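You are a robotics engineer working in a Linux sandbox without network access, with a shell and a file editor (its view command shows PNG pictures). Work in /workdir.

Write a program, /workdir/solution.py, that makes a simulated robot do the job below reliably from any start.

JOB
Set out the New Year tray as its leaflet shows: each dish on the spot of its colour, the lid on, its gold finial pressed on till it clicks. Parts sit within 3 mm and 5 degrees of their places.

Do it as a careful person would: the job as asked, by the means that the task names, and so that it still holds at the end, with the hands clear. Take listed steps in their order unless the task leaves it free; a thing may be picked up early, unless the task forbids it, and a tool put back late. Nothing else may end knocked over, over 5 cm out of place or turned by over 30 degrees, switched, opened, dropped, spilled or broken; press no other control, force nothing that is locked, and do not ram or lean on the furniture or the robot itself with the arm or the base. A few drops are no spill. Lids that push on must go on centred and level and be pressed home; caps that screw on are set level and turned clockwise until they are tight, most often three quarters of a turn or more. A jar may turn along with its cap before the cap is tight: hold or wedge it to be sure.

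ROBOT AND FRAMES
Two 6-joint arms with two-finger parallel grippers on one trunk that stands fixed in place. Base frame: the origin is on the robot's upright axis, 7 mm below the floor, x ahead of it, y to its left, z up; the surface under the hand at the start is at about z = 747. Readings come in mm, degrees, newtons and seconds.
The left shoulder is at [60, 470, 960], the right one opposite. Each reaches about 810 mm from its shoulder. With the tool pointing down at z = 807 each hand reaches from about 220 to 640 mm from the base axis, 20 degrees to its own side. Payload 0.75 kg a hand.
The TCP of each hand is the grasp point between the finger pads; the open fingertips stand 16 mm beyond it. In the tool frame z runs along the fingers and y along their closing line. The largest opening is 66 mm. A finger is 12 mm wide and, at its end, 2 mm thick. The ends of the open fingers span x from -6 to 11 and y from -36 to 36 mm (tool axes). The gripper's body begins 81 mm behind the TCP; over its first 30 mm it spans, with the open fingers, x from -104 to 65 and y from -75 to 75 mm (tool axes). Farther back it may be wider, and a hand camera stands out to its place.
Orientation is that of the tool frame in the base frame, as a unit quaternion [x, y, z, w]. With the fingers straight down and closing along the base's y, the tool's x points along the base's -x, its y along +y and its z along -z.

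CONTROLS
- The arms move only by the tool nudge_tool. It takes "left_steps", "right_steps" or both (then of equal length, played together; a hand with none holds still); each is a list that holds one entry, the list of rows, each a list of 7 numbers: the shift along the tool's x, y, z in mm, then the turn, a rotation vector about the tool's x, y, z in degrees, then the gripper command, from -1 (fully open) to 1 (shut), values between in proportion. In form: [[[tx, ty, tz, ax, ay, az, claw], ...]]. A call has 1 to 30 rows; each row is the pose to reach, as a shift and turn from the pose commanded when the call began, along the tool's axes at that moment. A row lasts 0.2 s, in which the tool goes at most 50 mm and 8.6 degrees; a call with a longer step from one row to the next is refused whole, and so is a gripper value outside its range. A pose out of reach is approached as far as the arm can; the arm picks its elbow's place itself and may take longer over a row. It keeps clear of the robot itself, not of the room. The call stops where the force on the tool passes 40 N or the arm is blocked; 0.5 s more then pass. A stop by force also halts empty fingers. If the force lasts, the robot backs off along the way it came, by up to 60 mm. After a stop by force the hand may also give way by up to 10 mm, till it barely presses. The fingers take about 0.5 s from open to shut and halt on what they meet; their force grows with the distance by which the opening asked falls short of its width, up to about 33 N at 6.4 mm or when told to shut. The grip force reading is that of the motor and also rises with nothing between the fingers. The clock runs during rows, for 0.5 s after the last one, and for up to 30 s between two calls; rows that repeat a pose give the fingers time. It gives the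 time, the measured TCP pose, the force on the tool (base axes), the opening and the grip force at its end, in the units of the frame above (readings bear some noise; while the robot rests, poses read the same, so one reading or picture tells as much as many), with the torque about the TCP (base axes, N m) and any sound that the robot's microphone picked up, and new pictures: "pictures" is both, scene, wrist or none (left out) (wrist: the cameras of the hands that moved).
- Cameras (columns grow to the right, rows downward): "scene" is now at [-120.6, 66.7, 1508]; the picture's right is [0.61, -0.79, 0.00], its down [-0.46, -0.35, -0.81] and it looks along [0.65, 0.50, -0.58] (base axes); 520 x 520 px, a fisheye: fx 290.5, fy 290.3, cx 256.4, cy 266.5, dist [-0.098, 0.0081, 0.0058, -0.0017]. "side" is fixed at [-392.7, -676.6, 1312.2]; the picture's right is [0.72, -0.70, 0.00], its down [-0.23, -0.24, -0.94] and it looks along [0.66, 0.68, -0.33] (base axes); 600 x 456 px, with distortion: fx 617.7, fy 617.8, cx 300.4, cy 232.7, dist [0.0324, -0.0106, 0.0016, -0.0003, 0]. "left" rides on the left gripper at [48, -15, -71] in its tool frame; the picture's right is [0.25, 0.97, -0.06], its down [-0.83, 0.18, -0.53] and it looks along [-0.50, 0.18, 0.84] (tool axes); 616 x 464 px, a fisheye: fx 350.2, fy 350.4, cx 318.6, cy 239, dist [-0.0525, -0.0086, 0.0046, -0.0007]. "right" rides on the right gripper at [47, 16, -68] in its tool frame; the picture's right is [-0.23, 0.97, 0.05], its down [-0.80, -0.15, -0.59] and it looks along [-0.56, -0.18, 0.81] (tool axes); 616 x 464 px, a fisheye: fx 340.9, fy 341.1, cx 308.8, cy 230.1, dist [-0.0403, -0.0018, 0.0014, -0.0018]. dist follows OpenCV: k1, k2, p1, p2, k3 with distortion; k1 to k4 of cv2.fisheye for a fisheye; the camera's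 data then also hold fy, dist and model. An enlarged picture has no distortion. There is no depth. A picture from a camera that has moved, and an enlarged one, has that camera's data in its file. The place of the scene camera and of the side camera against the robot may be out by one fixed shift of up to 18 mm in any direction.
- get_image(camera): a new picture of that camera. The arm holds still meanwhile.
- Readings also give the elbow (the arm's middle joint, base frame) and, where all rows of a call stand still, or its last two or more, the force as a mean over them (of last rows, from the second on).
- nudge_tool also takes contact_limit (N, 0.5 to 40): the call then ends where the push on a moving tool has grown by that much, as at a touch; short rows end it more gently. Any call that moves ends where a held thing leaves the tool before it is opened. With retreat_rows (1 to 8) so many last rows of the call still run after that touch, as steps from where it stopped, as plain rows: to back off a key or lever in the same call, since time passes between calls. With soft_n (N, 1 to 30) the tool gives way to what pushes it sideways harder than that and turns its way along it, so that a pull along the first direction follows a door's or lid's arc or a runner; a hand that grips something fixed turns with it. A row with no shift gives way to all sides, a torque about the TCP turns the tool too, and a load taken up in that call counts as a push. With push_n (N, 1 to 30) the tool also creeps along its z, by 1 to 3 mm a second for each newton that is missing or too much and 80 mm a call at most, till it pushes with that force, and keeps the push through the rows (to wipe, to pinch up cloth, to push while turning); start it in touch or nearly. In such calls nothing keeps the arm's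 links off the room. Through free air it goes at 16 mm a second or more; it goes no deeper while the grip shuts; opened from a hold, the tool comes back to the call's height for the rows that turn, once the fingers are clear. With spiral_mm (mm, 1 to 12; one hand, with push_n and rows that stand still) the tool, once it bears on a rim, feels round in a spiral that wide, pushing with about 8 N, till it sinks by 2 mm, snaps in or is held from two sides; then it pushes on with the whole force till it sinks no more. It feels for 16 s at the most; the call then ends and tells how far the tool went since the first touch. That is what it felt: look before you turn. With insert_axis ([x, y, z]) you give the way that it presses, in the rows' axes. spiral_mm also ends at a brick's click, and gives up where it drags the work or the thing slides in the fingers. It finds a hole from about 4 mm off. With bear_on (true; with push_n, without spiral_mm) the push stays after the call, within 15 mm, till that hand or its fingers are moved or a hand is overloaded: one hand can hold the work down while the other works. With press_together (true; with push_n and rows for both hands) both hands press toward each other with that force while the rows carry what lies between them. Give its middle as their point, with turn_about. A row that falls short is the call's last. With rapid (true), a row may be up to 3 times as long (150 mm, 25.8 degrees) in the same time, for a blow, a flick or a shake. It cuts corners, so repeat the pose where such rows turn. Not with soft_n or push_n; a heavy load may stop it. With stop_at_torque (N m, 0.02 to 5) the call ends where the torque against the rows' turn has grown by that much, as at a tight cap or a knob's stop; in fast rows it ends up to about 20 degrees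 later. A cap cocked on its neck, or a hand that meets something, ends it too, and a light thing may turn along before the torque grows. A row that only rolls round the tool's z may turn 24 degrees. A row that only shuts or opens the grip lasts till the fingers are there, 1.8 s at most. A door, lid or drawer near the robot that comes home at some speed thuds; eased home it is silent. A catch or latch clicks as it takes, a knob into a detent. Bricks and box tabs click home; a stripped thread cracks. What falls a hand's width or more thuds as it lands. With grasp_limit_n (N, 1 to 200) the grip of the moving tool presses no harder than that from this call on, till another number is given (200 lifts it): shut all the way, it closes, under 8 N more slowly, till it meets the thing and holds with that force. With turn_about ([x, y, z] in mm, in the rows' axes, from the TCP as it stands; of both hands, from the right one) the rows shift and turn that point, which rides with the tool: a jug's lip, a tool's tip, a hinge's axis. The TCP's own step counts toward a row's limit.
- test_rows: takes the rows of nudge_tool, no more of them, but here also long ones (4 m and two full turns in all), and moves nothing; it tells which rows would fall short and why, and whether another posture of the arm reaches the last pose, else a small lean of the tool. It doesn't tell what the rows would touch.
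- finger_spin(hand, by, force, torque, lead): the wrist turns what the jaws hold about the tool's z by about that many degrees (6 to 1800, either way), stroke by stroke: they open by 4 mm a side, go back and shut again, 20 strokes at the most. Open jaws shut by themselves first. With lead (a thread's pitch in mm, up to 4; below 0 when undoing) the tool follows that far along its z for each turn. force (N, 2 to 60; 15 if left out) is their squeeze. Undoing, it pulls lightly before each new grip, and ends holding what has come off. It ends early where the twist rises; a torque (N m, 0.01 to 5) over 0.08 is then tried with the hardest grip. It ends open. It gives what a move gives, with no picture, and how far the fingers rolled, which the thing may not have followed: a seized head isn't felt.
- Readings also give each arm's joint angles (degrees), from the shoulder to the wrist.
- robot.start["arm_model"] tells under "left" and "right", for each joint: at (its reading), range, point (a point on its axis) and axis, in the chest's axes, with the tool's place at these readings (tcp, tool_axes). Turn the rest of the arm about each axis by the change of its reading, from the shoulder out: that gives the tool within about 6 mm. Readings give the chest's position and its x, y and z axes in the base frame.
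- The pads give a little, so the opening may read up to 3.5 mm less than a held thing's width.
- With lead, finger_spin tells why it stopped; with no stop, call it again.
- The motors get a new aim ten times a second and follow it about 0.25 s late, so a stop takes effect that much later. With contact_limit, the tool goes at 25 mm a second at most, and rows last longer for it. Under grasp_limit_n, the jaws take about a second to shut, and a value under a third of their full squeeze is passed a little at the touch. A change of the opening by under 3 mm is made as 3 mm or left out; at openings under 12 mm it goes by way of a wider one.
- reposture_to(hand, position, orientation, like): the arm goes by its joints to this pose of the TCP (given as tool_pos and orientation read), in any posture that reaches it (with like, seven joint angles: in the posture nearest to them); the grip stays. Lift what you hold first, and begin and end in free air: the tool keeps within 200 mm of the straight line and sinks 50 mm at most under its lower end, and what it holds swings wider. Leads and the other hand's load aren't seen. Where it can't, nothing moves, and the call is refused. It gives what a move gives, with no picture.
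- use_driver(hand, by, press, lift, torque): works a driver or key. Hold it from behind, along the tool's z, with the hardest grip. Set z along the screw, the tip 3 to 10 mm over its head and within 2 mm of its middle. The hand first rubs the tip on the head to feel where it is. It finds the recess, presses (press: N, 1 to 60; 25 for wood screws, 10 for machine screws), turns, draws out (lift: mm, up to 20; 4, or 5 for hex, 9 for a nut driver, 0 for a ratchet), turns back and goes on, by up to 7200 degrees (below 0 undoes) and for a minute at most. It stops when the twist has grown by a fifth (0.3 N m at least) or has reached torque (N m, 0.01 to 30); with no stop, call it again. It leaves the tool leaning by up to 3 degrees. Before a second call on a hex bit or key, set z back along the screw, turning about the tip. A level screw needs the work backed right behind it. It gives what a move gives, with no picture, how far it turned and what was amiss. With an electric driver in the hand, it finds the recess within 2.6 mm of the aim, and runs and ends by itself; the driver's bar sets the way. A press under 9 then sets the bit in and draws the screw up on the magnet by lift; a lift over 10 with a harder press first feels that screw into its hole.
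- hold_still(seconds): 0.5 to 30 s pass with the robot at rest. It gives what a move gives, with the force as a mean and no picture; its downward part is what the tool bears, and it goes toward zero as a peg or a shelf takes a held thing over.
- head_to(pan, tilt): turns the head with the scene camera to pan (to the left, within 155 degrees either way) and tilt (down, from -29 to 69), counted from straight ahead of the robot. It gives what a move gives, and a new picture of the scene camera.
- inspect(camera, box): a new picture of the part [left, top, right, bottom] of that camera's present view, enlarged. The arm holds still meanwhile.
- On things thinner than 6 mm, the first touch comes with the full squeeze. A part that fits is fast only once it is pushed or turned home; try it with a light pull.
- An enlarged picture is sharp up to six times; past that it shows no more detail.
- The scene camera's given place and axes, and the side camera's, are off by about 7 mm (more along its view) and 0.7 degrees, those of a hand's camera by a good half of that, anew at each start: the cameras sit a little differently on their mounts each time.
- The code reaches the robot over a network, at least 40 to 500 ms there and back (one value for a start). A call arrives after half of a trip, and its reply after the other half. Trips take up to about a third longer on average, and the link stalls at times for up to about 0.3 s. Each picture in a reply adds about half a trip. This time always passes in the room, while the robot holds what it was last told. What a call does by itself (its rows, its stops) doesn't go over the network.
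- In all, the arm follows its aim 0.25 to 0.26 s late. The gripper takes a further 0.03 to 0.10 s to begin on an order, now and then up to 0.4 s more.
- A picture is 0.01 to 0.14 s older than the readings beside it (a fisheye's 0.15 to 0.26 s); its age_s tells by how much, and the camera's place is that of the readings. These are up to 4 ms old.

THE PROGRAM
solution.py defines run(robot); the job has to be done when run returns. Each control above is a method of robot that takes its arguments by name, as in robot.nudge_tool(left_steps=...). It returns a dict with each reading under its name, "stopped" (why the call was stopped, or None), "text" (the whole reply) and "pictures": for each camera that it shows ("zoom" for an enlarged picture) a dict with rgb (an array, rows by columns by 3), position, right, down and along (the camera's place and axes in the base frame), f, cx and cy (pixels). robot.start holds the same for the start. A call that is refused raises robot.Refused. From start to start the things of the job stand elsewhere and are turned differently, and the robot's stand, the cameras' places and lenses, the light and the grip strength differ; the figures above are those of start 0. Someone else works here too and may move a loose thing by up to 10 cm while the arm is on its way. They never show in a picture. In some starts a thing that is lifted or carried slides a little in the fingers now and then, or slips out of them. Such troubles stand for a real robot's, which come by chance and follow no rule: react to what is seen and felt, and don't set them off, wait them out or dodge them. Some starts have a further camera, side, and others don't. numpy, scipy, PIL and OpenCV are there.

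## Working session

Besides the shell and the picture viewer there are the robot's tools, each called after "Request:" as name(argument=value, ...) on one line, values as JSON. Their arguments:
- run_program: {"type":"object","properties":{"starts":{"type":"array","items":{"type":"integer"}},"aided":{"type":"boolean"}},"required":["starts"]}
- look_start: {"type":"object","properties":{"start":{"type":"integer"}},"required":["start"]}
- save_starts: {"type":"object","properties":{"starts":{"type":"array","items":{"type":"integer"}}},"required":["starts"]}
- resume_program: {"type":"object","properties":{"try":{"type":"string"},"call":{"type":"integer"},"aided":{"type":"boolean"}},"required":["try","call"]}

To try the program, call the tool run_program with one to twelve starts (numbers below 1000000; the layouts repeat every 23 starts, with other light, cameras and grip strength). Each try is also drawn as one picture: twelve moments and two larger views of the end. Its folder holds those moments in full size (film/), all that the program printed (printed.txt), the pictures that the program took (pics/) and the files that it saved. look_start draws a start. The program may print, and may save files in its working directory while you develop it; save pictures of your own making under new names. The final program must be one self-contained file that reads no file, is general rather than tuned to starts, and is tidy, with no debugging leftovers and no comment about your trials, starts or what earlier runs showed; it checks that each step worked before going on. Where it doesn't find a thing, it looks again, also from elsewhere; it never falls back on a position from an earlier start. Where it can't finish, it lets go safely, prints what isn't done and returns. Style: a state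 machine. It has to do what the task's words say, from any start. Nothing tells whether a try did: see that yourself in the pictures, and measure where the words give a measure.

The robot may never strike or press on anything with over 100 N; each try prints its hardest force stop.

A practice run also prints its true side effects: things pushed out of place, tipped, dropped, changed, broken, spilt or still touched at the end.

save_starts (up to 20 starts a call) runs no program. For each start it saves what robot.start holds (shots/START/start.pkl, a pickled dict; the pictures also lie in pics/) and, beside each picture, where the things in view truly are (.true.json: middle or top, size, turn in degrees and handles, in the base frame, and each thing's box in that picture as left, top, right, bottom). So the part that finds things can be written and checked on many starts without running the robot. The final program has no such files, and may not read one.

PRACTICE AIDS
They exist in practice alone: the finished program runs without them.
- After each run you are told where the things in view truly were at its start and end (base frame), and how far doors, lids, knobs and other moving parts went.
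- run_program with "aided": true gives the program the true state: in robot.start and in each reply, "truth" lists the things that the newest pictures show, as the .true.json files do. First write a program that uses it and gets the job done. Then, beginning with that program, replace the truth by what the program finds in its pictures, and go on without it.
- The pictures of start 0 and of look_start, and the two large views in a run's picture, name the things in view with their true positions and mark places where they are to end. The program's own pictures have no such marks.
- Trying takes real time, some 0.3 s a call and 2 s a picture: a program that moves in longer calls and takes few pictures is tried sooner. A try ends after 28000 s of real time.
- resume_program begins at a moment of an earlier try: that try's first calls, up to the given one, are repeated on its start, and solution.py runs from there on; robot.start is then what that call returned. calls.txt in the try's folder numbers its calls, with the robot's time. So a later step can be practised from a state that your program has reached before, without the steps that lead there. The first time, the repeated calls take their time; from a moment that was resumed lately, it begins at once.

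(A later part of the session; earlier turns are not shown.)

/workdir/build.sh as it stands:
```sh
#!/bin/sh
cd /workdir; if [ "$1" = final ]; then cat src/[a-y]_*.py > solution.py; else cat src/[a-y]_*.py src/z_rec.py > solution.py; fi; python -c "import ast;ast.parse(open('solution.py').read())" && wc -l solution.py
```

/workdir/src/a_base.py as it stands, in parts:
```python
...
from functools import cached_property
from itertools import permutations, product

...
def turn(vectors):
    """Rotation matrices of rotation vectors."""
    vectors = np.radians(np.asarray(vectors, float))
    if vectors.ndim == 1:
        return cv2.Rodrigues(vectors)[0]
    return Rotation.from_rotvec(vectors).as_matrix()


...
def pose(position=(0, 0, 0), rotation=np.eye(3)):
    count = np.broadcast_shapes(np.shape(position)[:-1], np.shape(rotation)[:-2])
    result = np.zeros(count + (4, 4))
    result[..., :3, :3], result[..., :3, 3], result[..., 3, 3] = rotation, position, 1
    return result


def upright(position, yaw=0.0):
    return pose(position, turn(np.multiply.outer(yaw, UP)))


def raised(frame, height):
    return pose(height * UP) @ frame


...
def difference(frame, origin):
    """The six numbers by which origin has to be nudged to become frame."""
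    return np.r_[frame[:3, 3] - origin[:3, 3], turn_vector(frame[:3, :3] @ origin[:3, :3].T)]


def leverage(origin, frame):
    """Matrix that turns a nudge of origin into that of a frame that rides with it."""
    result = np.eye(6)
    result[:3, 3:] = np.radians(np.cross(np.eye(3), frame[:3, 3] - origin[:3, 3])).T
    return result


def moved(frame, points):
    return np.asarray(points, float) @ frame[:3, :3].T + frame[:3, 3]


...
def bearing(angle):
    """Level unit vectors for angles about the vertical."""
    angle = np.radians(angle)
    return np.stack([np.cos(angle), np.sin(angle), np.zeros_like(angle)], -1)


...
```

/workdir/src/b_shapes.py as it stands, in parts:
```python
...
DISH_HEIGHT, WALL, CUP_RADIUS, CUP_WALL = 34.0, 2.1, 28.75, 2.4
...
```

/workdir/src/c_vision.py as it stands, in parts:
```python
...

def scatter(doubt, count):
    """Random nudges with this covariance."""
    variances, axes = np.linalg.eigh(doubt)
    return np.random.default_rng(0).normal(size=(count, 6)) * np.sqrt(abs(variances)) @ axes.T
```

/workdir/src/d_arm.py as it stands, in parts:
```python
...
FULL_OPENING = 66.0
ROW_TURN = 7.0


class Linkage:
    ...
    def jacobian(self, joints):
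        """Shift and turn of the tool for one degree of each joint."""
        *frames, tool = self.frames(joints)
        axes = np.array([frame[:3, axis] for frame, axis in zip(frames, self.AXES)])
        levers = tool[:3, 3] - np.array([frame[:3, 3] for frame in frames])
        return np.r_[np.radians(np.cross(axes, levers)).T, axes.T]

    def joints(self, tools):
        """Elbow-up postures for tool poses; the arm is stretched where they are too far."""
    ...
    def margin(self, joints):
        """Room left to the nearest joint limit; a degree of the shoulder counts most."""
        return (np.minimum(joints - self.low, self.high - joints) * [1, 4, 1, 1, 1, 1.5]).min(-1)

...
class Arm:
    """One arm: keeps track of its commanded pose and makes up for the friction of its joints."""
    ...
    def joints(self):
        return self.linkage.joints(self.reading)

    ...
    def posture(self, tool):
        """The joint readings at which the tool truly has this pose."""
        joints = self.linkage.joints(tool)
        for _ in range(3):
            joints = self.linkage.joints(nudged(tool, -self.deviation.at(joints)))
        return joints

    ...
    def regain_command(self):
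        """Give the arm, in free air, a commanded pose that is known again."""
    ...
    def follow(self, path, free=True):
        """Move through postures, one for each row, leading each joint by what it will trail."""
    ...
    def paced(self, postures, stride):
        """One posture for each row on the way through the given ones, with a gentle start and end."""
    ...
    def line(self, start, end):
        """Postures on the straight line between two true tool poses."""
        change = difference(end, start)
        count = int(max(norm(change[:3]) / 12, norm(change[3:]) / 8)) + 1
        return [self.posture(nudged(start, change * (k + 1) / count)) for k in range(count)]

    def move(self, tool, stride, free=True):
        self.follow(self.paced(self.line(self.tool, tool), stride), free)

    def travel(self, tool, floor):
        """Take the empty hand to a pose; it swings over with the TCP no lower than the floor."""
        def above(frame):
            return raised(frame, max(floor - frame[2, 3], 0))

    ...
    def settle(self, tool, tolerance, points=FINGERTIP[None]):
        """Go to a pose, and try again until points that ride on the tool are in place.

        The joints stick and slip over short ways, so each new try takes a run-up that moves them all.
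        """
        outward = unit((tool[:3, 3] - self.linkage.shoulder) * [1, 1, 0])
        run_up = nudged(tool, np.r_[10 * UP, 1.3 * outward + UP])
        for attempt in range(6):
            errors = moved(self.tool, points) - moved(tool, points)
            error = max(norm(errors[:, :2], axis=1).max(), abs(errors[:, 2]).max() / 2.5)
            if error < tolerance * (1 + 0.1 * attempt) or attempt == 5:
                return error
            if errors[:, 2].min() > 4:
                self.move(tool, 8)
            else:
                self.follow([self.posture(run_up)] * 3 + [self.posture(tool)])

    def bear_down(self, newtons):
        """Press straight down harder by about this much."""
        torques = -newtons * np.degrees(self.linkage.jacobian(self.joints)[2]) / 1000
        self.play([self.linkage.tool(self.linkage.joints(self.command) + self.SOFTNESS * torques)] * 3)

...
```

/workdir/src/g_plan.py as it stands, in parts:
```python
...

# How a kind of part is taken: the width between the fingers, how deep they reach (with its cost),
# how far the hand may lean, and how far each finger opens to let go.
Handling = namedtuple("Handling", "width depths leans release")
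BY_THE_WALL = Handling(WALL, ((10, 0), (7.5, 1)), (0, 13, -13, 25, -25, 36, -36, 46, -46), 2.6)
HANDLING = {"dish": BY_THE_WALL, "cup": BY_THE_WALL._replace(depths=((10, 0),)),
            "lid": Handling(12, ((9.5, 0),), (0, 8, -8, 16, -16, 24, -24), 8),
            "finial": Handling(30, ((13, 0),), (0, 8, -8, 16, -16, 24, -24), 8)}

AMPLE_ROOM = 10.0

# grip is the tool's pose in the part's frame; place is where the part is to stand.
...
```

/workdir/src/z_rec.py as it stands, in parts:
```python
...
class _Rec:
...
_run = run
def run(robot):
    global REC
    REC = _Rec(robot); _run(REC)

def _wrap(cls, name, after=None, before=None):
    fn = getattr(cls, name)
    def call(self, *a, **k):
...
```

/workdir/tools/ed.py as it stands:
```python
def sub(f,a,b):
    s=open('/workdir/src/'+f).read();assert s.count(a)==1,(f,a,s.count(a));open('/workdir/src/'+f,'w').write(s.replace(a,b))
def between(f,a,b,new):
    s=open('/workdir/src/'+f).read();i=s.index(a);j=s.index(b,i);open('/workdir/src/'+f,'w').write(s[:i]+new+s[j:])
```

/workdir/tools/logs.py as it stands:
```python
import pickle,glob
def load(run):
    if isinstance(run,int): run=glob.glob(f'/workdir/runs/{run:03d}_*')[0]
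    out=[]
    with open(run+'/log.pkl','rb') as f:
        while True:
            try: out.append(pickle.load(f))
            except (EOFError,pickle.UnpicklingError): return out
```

Request:
run_program(starts=[10,19], aided=true)

```text
start 10: the program ran to its end; ended at 695 s after 197 calls; force stops 0; side effects: none; picture: runs/017_start10/film.png
truly, at the start (base frame, mm): new year tray middle [562.0, 196.0, 767.0], turned -83.0 degrees; candy cup middle [571.0, -67.0, 773.0], turned 151.0 degrees; peanut roll dish middle [375.0, 157.0, 773.0], turned -161.0 degrees; roast peanut dish middle [508.0, -149.0, 773.0], turned 109.0 degrees; sesame ball dish middle [409.0, 20.0, 773.0], turned 115.0 degrees; green pea dish middle [413.0, -93.0, 773.0], turned -68.0 degrees; peanut roll dish middle [377.0, -167.0, 773.0], turned -47.0 degrees; roast peanut dish middle [677.0, -199.0, 773.0], turned -114.0 degrees; sesame ball dish middle [621.0, 13.0, 773.0], turned -24.0 degrees; green pea dish middle [526.0, 12.0, 773.0], turned 173.0 degrees; window lid middle [580.0, 450.0, 785.0], turned 25.0 degrees; lid finial middle [427.0, 409.0, 771.0], turned -163.0 degrees; new year tray board middle [531.0, 175.0, 750.0], turned -92.0 degrees
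truly, at the end (base frame, mm): new year tray middle [562.0, 196.0, 767.0], turned -83.0 degrees; candy cup middle [571.0, -67.0, 773.0], turned 151.0 degrees; peanut roll dish middle [375.0, 157.0, 773.0], turned -161.0 degrees; roast peanut dish middle [508.0, -149.0, 773.0], turned 109.0 degrees; sesame ball dish middle [409.0, 20.0, 773.0], turned 115.0 degrees; green pea dish middle [413.0, -93.0, 773.0], turned -68.0 degrees; peanut roll dish middle [377.0, -167.0, 773.0], turned -47.0 degrees; roast peanut dish middle [677.0, -199.0, 773.0], turned -114.0 degrees; sesame ball dish middle [621.0, 13.0, 773.0], turned -24.0 degrees; green pea dish middle [526.0, 12.0, 773.0], turned 173.0 degrees; window lid middle [580.0, 450.0, 785.0], turned 25.0 degrees; lid finial middle [427.0, 409.0, 771.0], turned -163.0 degrees; new year tray board middle [531.0, 175.0, 750.0], turned -92.0 degrees; new year tray leaflet middle [840.0, 219.0, 876.0], turned -92.0 degrees
546 [ -3.  57.  58. -28.  65.  95.] [ 0.    0.9   0.35 -0.26 -1.11  0.64]
528 [ -36.   63.   45.   23.   83. -119.] [ 0.    0.81  0.42  0.05 -1.14 -0.48]
537 [-15.  60.  52. -26.  74. 107.] [ 0.    0.86  0.38 -0.15 -1.12  0.56]
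548 [-21.  59.  53. -27.  70. -81.] [ 0.    0.86  0.38 -0.2  -1.11  0.59]
527 [-31.  60.  48.  11.  79.  54.] [ 0.    0.77  0.52  0.05 -1.27 -0.25]
518 [ -37.   54.   60.   14.   68. -103.] [ 0.    0.86  0.45  0.12 -1.27 -0.34]
525 [ -19.   45.   80.  -28.   40. -115.] [ 0.    1.08  0.3  -0.73 -1.22  0.97]
565 [-19.  50.  70. -22.  41.  49.] [ 0.    0.99  0.32 -0.55 -1.22  0.73]
514 [-10.  62.  44.  -3.  86. -13.] [ 0.    0.74  0.55 -0.   -1.29  0.07]
556 [-17.  61.  45.   0.  74. -44.] [ 0.    0.72  0.59  0.   -1.31  0.  ]
583 [-45.  56.  58.  25.  52. -66.] [ 0.    0.9   0.35  0.41 -1.14 -0.67]
506 [ -26.   54.   61.   13.   70. -115.] [ 0.    0.87  0.44  0.1  -1.28 -0.31]
move level [0.5 1.  1.4 1.9] z 0.2 0.9 rot [0.15 0.21 0.14]
eased0 level [0.8 1.5 2.1 2.9] z -0.4 1.0 rot [0.26 0.18 0.27]
eased1 level [0.7 1.5 1.7 2.1] z -0.7 0.7 rot [0.22 0.15 0.26]
eased2 level [0.5 1.1 1.2 1.9] z 0.2 1.4 rot [0.13 0.25 0.21]
slow0 level [0.6 1.6 2.2 2.3] z -0.1 1.1 rot [0.16 0.2  0.1 ]
slow1 level [1.  1.4 1.8 1.9] z -0.2 1.1 rot [0.14 0.17 0.17]
slow2 level [0.5 1.6 2.  2.4] z 0.3 1.4 rot [0.23 0.25 0.19]
updown0 level [0.8 2.2 3.3 5.3] z 0.7 2.1 rot [0.28 0.48 0.14]
updown1 level [0.8 1.1 1.4 3.2] z -0.5 1.5 rot [0.2  0.28 0.15]
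degauss0 level [0.5 1.6 2.4 3.2] z 0.2 2.3 rot [0.14 0.24 0.13]
degauss1 level [1.4 1.6 2.2 2.6] z 0.2 2.8 rot [0.11 0.22 0.12]
degauss2 level [1.  1.8 2.6 5.6] z -0.0 2.5 rot [0.14 0.3  0.15]
then down level [0.7 0.9 1.8 1.9] z -0.7 1.4 rot [0.14 0.22 0.12]
[[-0.07 -2.05 -0.64 -0.24 -0.22 -0.25]
 [ 0.05 -0.39  0.09  0.21  0.07  0.22]]

start 19: the program ran to its end; ended at 628 s after 197 calls; force stops 0; side effects: the hand isn't clear of festive lid; picture: runs/017_start19/film.png
truly, at the start (base frame, mm): new year tray middle [570.0, 164.0, 768.0], turned -98.0 degrees; candy cup middle [535.0, -112.0, 774.0], turned 50.0 degrees; peanut roll dish middle [633.0, -21.0, 774.0], turned -40.0 degrees; roast peanut dish middle [412.0, -26.0, 774.0], turned 180.0 degrees; sesame ball dish middle [602.0, -223.0, 774.0], turned -10.0 degrees; green pea dish middle [563.0, 5.0, 774.0], turned -119.0 degrees; peanut roll dish middle [507.0, -192.0, 774.0], turned 55.0 degrees; roast peanut dish middle [611.0, -123.0, 774.0], turned -81.0 degrees; sesame ball dish middle [404.0, -187.0, 774.0], turned -6.0 degrees; green pea dish middle [429.0, -108.0, 774.0], turned 127.0 degrees; window lid middle [574.0, 395.0, 785.0], turned -16.0 degrees; lid finial middle [419.0, 273.0, 771.0], turned -175.0 degrees; new year tray board middle [547.0, 132.0, 751.0], turned -95.0 degrees
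truly, at the end (base frame, mm): new year tray middle [570.0, 164.0, 768.0], turned -98.0 degrees; candy cup middle [535.0, -112.0, 774.0], turned 50.0 degrees; peanut roll dish middle [633.0, -21.0, 774.0], turned -40.0 degrees; roast peanut dish middle [412.0, -26.0, 774.0], turned 180.0 degrees; sesame ball dish middle [602.0, -223.0, 774.0], turned -10.0 degrees; green pea dish middle [563.0, 5.0, 774.0], turned -119.0 degrees; peanut roll dish middle [507.0, -192.0, 774.0], turned 55.0 degrees; roast peanut dish middle [611.0, -123.0, 774.0], turned -81.0 degrees; sesame ball dish middle [404.0, -187.0, 774.0], turned -6.0 degrees; green pea dish middle [429.0, -108.0, 774.0], turned 127.0 degrees; window lid middle [574.0, 396.0, 785.0], turned -16.0 degrees; lid finial middle [419.0, 273.0, 771.0], turned -175.0 degrees; new year tray board middle [547.0, 132.0, 751.0], turned -95.0 degrees; new year tray leaflet middle [869.0, 133.0, 878.0], turned -98.0 degrees
546 [ -3.  57.  58. -28.  65.  94.] [ 0.    0.9   0.36 -0.26 -1.11  0.64]
528 [ -36.   63.   45.   23.   83. -119.] [ 0.    0.81  0.42  0.05 -1.14 -0.48]
537 [-15.  60.  52. -26.  74. 107.] [ 0.    0.86  0.38 -0.15 -1.12  0.56]
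548 [-21.  59.  53. -27.  70. -81.] [ 0.    0.86  0.38 -0.2  -1.11  0.59]
527 [-31.  60.  48.  11.  79.  54.] [ 0.    0.77  0.52  0.05 -1.27 -0.25]
518 [ -37.   54.   60.   14.   68. -103.] [ 0.    0.86  0.45  0.12 -1.27 -0.34]
525 [ -19.   45.   80.  -28.   40. -115.] [ 0.    1.07  0.31 -0.73 -1.22  0.97]
565 [-19.  50.  70. -22.  41.  49.] [ 0.    0.99  0.32 -0.55 -1.22  0.73]
514 [-10.  62.  44.  -3.  86. -13.] [ 0.    0.74  0.55 -0.   -1.29  0.07]
556 [-17.  61.  45.   0.  74. -44.] [ 0.    0.72  0.59  0.   -1.32  0.  ]
583 [-45.  56.  58.  25.  52. -66.] [ 0.    0.9   0.35  0.4  -1.14 -0.67]
506 [ -26.   54.   61.   13.   71. -115.] [ 0.    0.87  0.44  0.1  -1.28 -0.31]
move level [0.8 0.9 1.3 1.5] z 0.1 0.9 rot [0.13 0.18 0.11]
eased0 level [1.  1.3 1.9 2.8] z -0.5 1.3 rot [0.26 0.26 0.16]
eased1 level [0.6 1.2 1.5 2.2] z 0.2 0.7 rot [0.21 0.17 0.2 ]
eased2 level [0.4 0.9 1.  1.8] z 0.0 1.0 rot [0.12 0.22 0.14]
slow0 level [0.8 1.4 1.8 2.4] z -0.0 1.4 rot [0.18 0.14 0.22]
slow1 level [0.7 0.8 1.5 1.9] z -0.4 0.8 rot [0.19 0.18 0.17]
slow2 level [0.5 0.8 1.1 1.8] z 0.2 1.0 rot [0.21 0.14 0.2 ]
updown0 level [0.5 0.8 1.  1.4] z 0.2 1.3 rot [0.17 0.17 0.15]
updown1 level [0.5 0.9 1.1 2.3] z 0.4 0.9 rot [0.11 0.13 0.24]
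degauss0 level [0.6 1.1 1.5 2.3] z 0.4 1.3 rot [0.14 0.11 0.12]
degauss1 level [0.6 1.1 2.  2.6] z 0.3 2.4 rot [0.15 0.23 0.2 ]
degauss2 level [0.7 1.5 2.2 3.5] z -0.1 2.7 rot [0.11 0.2  0.19]
then down level [0.3 0.4 0.8 1.2] z 0.7 1.0 rot [0.15 0.14 0.14]
[[ 0.08 -1.95 -0.72 -0.2  -0.13 -0.22]
 [ 0.06 -0.24 -0.26  0.18  0.2   0.31]]
```

```bash
cd /workdir && cat > exp/wrist.py <<'EOF'
def run(robot):
    a=Arm(robot,'left');a.regain_command();g=np.random.default_rng(1);R={}
    for i in range(20):
        while True:
            r=g.uniform(480,590);an=g.uniform(-40,-15)
            T=upright(a.linkage.shoulder*[1,1,0]+r*bearing(an)+[0,0,842],g.uniform(-120,120))@pose(rotation=turn([0,180+g.choice([0,13,-13,25,-25]),0]))
            if a.linkage.margin(a.linkage.joints(T))>20: break
        a.travel(raised(T,25),880);q=a.posture(T)
        err=lambda: difference(a.reading@pose([0,0,30]),T@pose([0,0,30]))
        def rec(n): R.setdefault(n,[]).append(err())
        a.move(T,8);rec('move')
        for k in range(3):
            J=leverage(a.reading,a.reading@pose([0,0,30]))@a.linkage.jacobian(a.joints)
            d=np.r_[0,0,0,-solve(J[[0,1,5],3:],err()[[0,1,5]])];q0=a.joints
            if norm(err()[:2])>.4:
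                a.follow([q0+d/2,q0+d],free=False);print(i,k,d.round(2)[3:],(a.joints-q0).round(2),err().round(1)[:3])
            rec('wrist%d'%k)
        for k in range(2):
            T=raised(T,-5);a.move(raised(a.reading,-5),3,free=False);rec('then down%d'%k)
    for n,e in R.items():
        e=np.array(e);print(n,'level',np.sort(norm(e[:,:2],axis=1))[[4,10,16,19]].round(1),'z',e[:,2].mean().round(1),e[:,2].std().round(1),'rot',e[:,3:].std(0).round(2))
    print(a.lags.round(2))
EOF
sed -i 's/;print(i,k,d.round/;i<5 and print(i,k,d.round/' exp/wrist.py
cat src/a_base.py src/b_shapes.py src/d_arm.py exp/wrist.py > solution.py
```

```text
(no output)
```

Request:
run_program(starts=[10,19], aided=true)

```text
start 10: the program ran to its end; ended at 325 s after 134 calls; force stops 0; side effects: none; picture: runs/018_start10/film.png
truly, at the start (base frame, mm): new year tray middle [562.0, 196.0, 767.0], turned -83.0 degrees; candy cup middle [571.0, -67.0, 773.0], turned 151.0 degrees; peanut roll dish middle [375.0, 157.0, 773.0], turned -161.0 degrees; roast peanut dish middle [508.0, -149.0, 773.0], turned 109.0 degrees; sesame ball dish middle [409.0, 20.0, 773.0], turned 115.0 degrees; green pea dish middle [413.0, -93.0, 773.0], turned -68.0 degrees; peanut roll dish middle [377.0, -167.0, 773.0], turned -47.0 degrees; roast peanut dish middle [677.0, -199.0, 773.0], turned -114.0 degrees; sesame ball dish middle [621.0, 13.0, 773.0], turned -24.0 degrees; green pea dish middle [526.0, 12.0, 773.0], turned 173.0 degrees; window lid middle [580.0, 450.0, 785.0], turned 25.0 degrees; lid finial middle [427.0, 409.0, 771.0], turned -163.0 degrees; new year tray board middle [531.0, 175.0, 750.0], turned -92.0 degrees
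truly, at the end (base frame, mm): new year tray middle [562.0, 196.0, 767.0], turned -83.0 degrees; candy cup middle [571.0, -67.0, 773.0], turned 151.0 degrees; peanut roll dish middle [375.0, 157.0, 773.0], turned -161.0 degrees; roast peanut dish middle [508.0, -149.0, 773.0], turned 109.0 degrees; sesame ball dish middle [409.0, 20.0, 773.0], turned 115.0 degrees; green pea dish middle [413.0, -93.0, 773.0], turned -68.0 degrees; peanut roll dish middle [377.0, -167.0, 773.0], turned -47.0 degrees; roast peanut dish middle [677.0, -199.0, 773.0], turned -114.0 degrees; sesame ball dish middle [621.0, 13.0, 773.0], turned -24.0 degrees; green pea dish middle [526.0, 12.0, 773.0], turned 173.0 degrees; window lid middle [580.0, 450.0, 785.0], turned 25.0 degrees; lid finial middle [427.0, 409.0, 771.0], turned -163.0 degrees; new year tray board middle [531.0, 175.0, 750.0], turned -92.0 degrees; new year tray leaflet middle [840.0, 219.0, 876.0], turned -92.0 degrees
0 0 [-0.4   0.33  0.27] [-0.11  0.01  0.47 -0.26  0.27  0.55] [-2.9 -0.2 -1.3]
0 1 [-0.01 -0.72 -0.1 ] [ 0.01 -0.01 -0.   -0.5  -0.7   0.31] [ 0.1 -1.5 -0.5]
0 2 [ 0.46 -0.01 -0.39] [-0.02  0.01 -0.03  0.56 -0.1  -0.68] [ 0.4  0.2 -1.3]
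1 0 [-0.02  0.12  0.05] [-0.02  0.1   0.39  0.1  -0.02 -0.06] [-1.2  1.2 -2.1]
1 1 [-0.04 -0.45 -0.18] [-0.05  0.05  0.16  0.17 -0.54 -0.23] [-0.1  0.6 -3.4]
1 2 [-0.1  -0.13 -0.13] [ 0.02  0.12 -0.18 -0.06 -0.26 -0.17] [ 1.1 -0.4 -4. ]
2 0 [-0.38 -0.24  0.19] [-0.03  0.16 -0.05 -0.22 -0.57  0.19] [ 1.1  0.1 -1.3]
2 1 [-0.09  0.28 -0.04] [ 0.01 -0.    0.04 -0.08  0.23  0.09] [ 0.   0.1 -1.3]
3 0 [ 0.52  0.02 -0.27] [-0.01  0.25  0.    0.82  0.07 -0.57] [-0.6  1.3 -3.1]
3 1 [-0.32 -0.21  0.36] [ 0.02  0.1   0.06 -0.26 -0.49  0.52] [ 0.7  0.3 -4.1]
3 2 [-0.14  0.15 -0.03] [ 0.    0.    0.2  -0.13  0.06  0.09] [-0.7  0.4 -4.8]
4 0 [ 0.07 -0.68 -0.32] [ 0.01 -0.08  0.19  0.09 -1.04 -0.2 ] [ 0.5 -0.2 -3.4]
4 1 [-0.03  0.14 -0.14] [-0.03  0.17 -0.28  0.05  0.6  -0.22] [-0.5  0.4 -3.3]
4 2 [-0.02 -0.16  0.09] [ 0.03 -0.01  0.01 -0.05 -0.36  0.09] [ 0.7 -0.3 -3.5]
move level [0.6 1.3 1.8 2.7] z -0.0 0.9 rot [0.16 0.19 0.19]
wrist0 level [0.4 1.2 2.4 4.3] z -1.9 1.7 rot [0.34 0.36 0.17]
wrist1 level [0.3 0.7 1.5 2.2] z -2.2 1.7 rot [0.33 0.22 0.18]
wrist2 level [0.3 0.6 1.2 1.8] z -2.7 2.2 rot [0.22 0.19 0.17]
then down0 level [0.7 1.2 1.5 2.1] z -3.6 2.7 rot [0.27 0.25 0.21]
then down1 level [1.1 2.  2.8 3.7] z -4.8 3.0 rot [0.29 0.32 0.21]
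[[-0.13 -1.6  -0.6  -0.12 -0.09 -0.19]
 [ 0.   -0.38 -0.01  0.14  0.15  0.14]]

start 19: the program ran to its end; ended at 278 s after 133 calls; force stops 0; side effects: none; picture: runs/018_start19/film.png
truly, at the start (base frame, mm): new year tray middle [570.0, 164.0, 768.0], turned -98.0 degrees; candy cup middle [535.0, -112.0, 774.0], turned 50.0 degrees; peanut roll dish middle [633.0, -21.0, 774.0], turned -40.0 degrees; roast peanut dish middle [412.0, -26.0, 774.0], turned 180.0 degrees; sesame ball dish middle [602.0, -223.0, 774.0], turned -10.0 degrees; green pea dish middle [563.0, 5.0, 774.0], turned -119.0 degrees; peanut roll dish middle [507.0, -192.0, 774.0], turned 55.0 degrees; roast peanut dish middle [611.0, -123.0, 774.0], turned -81.0 degrees; sesame ball dish middle [404.0, -187.0, 774.0], turned -6.0 degrees; green pea dish middle [429.0, -108.0, 774.0], turned 127.0 degrees; window lid middle [574.0, 395.0, 785.0], turned -16.0 degrees; lid finial middle [419.0, 273.0, 771.0], turned -175.0 degrees; new year tray board middle [547.0, 132.0, 751.0], turned -95.0 degrees
truly, at the end (base frame, mm): new year tray middle [524.0, 175.0, 768.0], turned -98.0 degrees; candy cup middle [535.0, -112.0, 774.0], turned 50.0 degrees; peanut roll dish middle [633.0, -21.0, 774.0], turned -40.0 degrees; roast peanut dish middle [412.0, -26.0, 774.0], turned 180.0 degrees; sesame ball dish middle [602.0, -223.0, 774.0], turned -10.0 degrees; green pea dish middle [563.0, 5.0, 774.0], turned -119.0 degrees; peanut roll dish middle [507.0, -192.0, 774.0], turned 55.0 degrees; roast peanut dish middle [611.0, -123.0, 774.0], turned -81.0 degrees; sesame ball dish middle [404.0, -187.0, 774.0], turned -6.0 degrees; green pea dish middle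 [429.0, -108.0, 774.0], turned 127.0 degrees; window lid middle [574.0, 395.0, 785.0], turned -16.0 degrees; lid finial middle [419.0, 273.0, 771.0], turned -175.0 degrees; new year tray board middle [547.0, 132.0, 751.0], turned -95.0 degrees; new year tray leaflet middle [869.0, 133.0, 878.0], turned -98.0 degrees
0 0 [ 0.11 -0.17  0.13] [-0.03  0.4  -0.08  0.11 -0.37  0.49] [ 0.2 -0.1 -3.4]
2 0 [-0.2  -0.07  0.26] [-0.02  0.01  0.06  0.07 -0.28  0.2 ] [ 0.5  0.8 -0.6]
2 1 [-0.24  0.1   0.08] [ 0.03  0.02  0.06 -0.17 -0.04  0.12] [ 0.4  0.5 -0.8]
2 2 [-0.15  0.08  0.06] [-0.03 -0.02  0.18 -0.45 -0.01  0.37] [-0.8 -1.  -0.8]
3 0 [-0.12 -0.24  0.05] [-0.01  0.23  0.38 -0.02 -0.33  0.1 ] [-2.2  1.2 -3.4]
3 1 [-0.19 -0.59  0.28] [ 0.03  0.18 -0.2  -0.34 -0.26  0.41] [-0.7 -0.2 -3.7]
3 2 [ 0.1  -0.15 -0.15] [-0.04 -0.03 -0.02  0.11 -0.58 -0.23] [ 1.7 -0.7 -3.6]
4 0 [-0.04  0.12  0.21] [-0.06  0.08  0.24  0.09  0.13  0.14] [-1.3  0.8 -1.9]
4 1 [ 0.01 -0.38 -0.11] [-0.01  0.14  0.09  0.02 -0.11 -0.05] [-1.6  1.1 -3.5]
4 2 [ 0.01 -0.49 -0.12] [-0.    0.1  -0.16 -0.09 -0.52  0.06] [ 0.4 -0.7 -4.1]
move level [0.6 0.8 1.  1.4] z 0.2 1.0 rot [0.15 0.12 0.14]
wrist0 level [0.4 0.9 1.6 2.5] z -1.5 1.5 rot [0.21 0.26 0.22]
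wrist1 level [0.3 0.7 1.5 2.6] z -2.3 2.0 rot [0.23 0.31 0.16]
wrist2 level [0.3 0.5 1.2 1.8] z -2.5 1.8 rot [0.26 0.22 0.17]
then down0 level [0.5 1.1 1.5 2.3] z -3.2 2.1 rot [0.28 0.32 0.19]
then down1 level [1.  1.8 2.4 3.6] z -4.4 3.2 rot [0.31 0.35 0.21]
[[ 0.02 -1.6  -0.6  -0.15 -0.11 -0.18]
 [ 0.08 -0.39 -0.21  0.21  0.15  0.15]]
```

```bash
cd /workdir && cat > /tmp/l1.py <<'EOF'
exec(open('/workdir/tools/dev.py').read())
for run in sorted(glob.glob('runs/013*')+glob.glob('runs/015*')):
    L=load(run);M=[k for n,k,r in L if n=='mark' and k['tag']=='follow' and k['free']]
    for side in('left','right'):
        m=[k for k in M if k['side']==side and k['rows']!=4]
        if len(m)<8: continue
        want=np.array([k['goal']-k['before'][0] for k in m]);lag=np.array([k['command']-k['joints'] for k in m]);miss=np.array([k['joints']-k['goal'] for k in m])
        out=[]
        for j in range(6):
            for lo,hi in((.05,.6),(.6,6)):
                s=(abs(want[:,j])>lo)&(abs(want[:,j])<hi)&(abs(want).max(1)<9)
                if j in(1,2): s&=want[:,j]>0
                x=miss[s,j]*np.sign(want[s,j])
                out.append('%5.2f±%.2f(%d)'%(x.mean(),x.std(),s.sum()) if s.sum()>1 else ' '*13)
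        print(run[5:],side[0],' '.join(out))
EOF
python /tmp/l1.py
```

```text
013_start3 l -0.03±0.10(87) -0.08±0.04(2)  0.04±0.11(15)  0.03±0.13(44)  0.09±0.21(45) -0.00±0.25(21)  0.04±0.16(93) -0.03±0.16(15)  0.09±0.22(47) -0.00±0.25(77)  0.01±0.24(91)  0.07±0.21(19)
013_start3 r -0.00±0.11(15)                0.18±0.18(2) -0.07±0.12(6)  0.14±0.33(7)  0.26±0.14(2)  0.02±0.11(18)                0.31±0.29(10)  0.02±0.35(11) -0.05±0.17(17) -0.15±0.17(3)
015_start0 l -0.06±0.05(4)                             -0.09±0.12(3)               -0.04±0.05(3) -0.05±0.13(4)                              0.17±0.22(5)  0.01±0.38(3) -0.11±0.19(2)
015_start10 l  0.03±0.05(3)                              0.14±0.15(3)               -0.16±0.11(2) -0.03±0.11(4)                             -0.04±0.24(5)  0.13±0.07(4)              
015_start10 r  0.03±0.14(2)                              0.02±0.21(2)                              0.03±0.23(3) -0.09±0.04(2)                0.05±0.27(5)  0.14±0.25(2) -0.03±0.10(3)
015_start17 l  0.11±0.12(4)                              0.10±0.09(3)                0.03±0.39(2) -0.11±0.20(3)  0.01±0.14(2)                0.11±0.22(5) -0.12±0.05(2) -0.07±0.12(3)
015_start19 l  0.02±0.13(3)                             -0.05±0.05(3)  0.27±0.25(2)               -0.06±0.04(4)                             -0.04±0.16(5)  0.05±0.12(4)              
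015_start19 r -0.05±0.17(2)                             -0.00±0.09(2)                              0.07±0.12(5)                              0.07±0.19(5)  0.04±0.09(4)              
015_start5 l -0.03±0.09(4)                              0.11±0.05(3)               -0.10±0.24(3)  0.02±0.10(3)                             -0.17±0.20(5) -0.13±0.05(2)  0.01±0.12(3)
015_start8 l  0.06±0.16(4)                              0.07±0.12(3)                              0.04±0.20(3)                              0.03±0.16(5)  0.03±0.44(2)              
015_start8 r -0.05±0.02(2)                              0.08±0.19(2)                              0.02±0.21(3)                              0.05±0.32(4) -0.13±0.20(2)              
```

```bash
cd /workdir && cat > /tmp/e.py <<'EOF'
exec(open('/workdir/tools/ed.py').read())
between('g_plan.py','# How a kind of part is taken','AMPLE_ROOM =','''# How a kind of part is taken: the width between the fingers, how deep they reach (with its cost),
# how far the hand may lean, how far each finger opens to let go, and how many light pushes may seat it.
Handling = namedtuple("Handling", "width depths leans release pushes")
STEEP_LEANS, SLIGHT_LEANS = (0, 13, -13, 25, -25, 36, -36, 46, -46), (0, 8, -8, 16, -16, 24, -24)
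HANDLING = {"dish": Handling(WALL, ((10, 0), (7.5, 1)), STEEP_LEANS, 2.6, 2),
            "cup": Handling(CUP_WALL, ((10, 0),), STEEP_LEANS, 2.6, 5),
            "lid": Handling(12, ((9.5, 0),), SLIGHT_LEANS, 8, 3),
            "finial": Handling(30, ((13, 0),), SLIGHT_LEANS, 8, 2)}

''')
between('d_arm.py','        The joints stick and slip over short ways','    def bear_down','''        The joints stick and slip over short ways, so each new try takes a run-up from above.
        """
        for attempt in range(5):
            errors = moved(self.tool, points) - moved(tool, points)
            error = max(norm(errors[:, :2], axis=1).max(), abs(errors[:, 2]).max() / 2)
            if error < tolerance * (1 + 0.15 * attempt) or attempt == 4:
                return error
            start = self.tool if errors[:, 2].min() > 4 else raised(tool, RUN_UP)
            self.follow(self.paced(self.line(self.tool, start) + self.line(start, tool), 6))

''')
sub('d_arm.py','ROW_TURN = 7.0\n','ROW_TURN = 7.0\nRUN_UP = 14.0\n')
sub('z_rec.py','REC = _Rec(robot); _run(REC)','''REC = _Rec(robot)
    try: _run(REC)
    except Exception:
        import traceback; print('Error', traceback.format_exc()[-700:])''')
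sub('c_vision.py','\n\n\n\n\ndef scatter','\n\n\ndef scatter')
sub('a_base.py','permutations, product','product')
EOF
python /tmp/e.py; ./build.sh; tail -c 600 runs/013_start3/printed.txt; ls runs/013_start3
```

```text
1862 solution.py
 0.4 18.6] at [452.8 360.4 829.6] None
     #408 bear F [-0.6 0.9 20.1] at [452.9 360.4 829.5] None
   [409 nudge_tool] heard: snap
     #409 bear F [0.1 0.5 20.7] at [452.6 360.4 828.4] snap
     #410 bear F [-0.1 0.8 23.9] at [452.6 360.4 828.3] None
  #411 release
     #415 sight lid ok m0.88 n159 sur [-0.3 -0.3 0.6 -0.0 0.1 0.0] moved [-0.1 -0.1 0.1 -0.0 0.0 -0.0]
  => finial PLACED [0.1 -0.2 -0.0 0.0 0.0 -0.7] m0.90
  #415 choose
  #415 survey
     discover: was missing {} now {} []
  #422 choose
  #422 finish
Done: the dishes are on their spots, the lid is on and the finial has clicked.
calls.txt
film
film.png
log.pkl
pics
printed.txt
solution.py
```

```bash
cd /workdir && ls runs/013_start3/film | head -20; ls runs/013_start3/pics | tail -4; tail -3 runs/013_start3/calls.txt | cut -c1-200
```

```text
00_0s.png
01_20s.png
02_53s.png
03_94s.png
04_119s.png
05_154s.png
06_191s.png
07_244s.png
08_303s.png
09_420s.png
10_522s.png
11_617s.png
467_zoom.json
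467_zoom.png
468_zoom.json
468_zoom.png
420 616.0 s inspect
421 616.3 s inspect
422 616.5 s inspect
```

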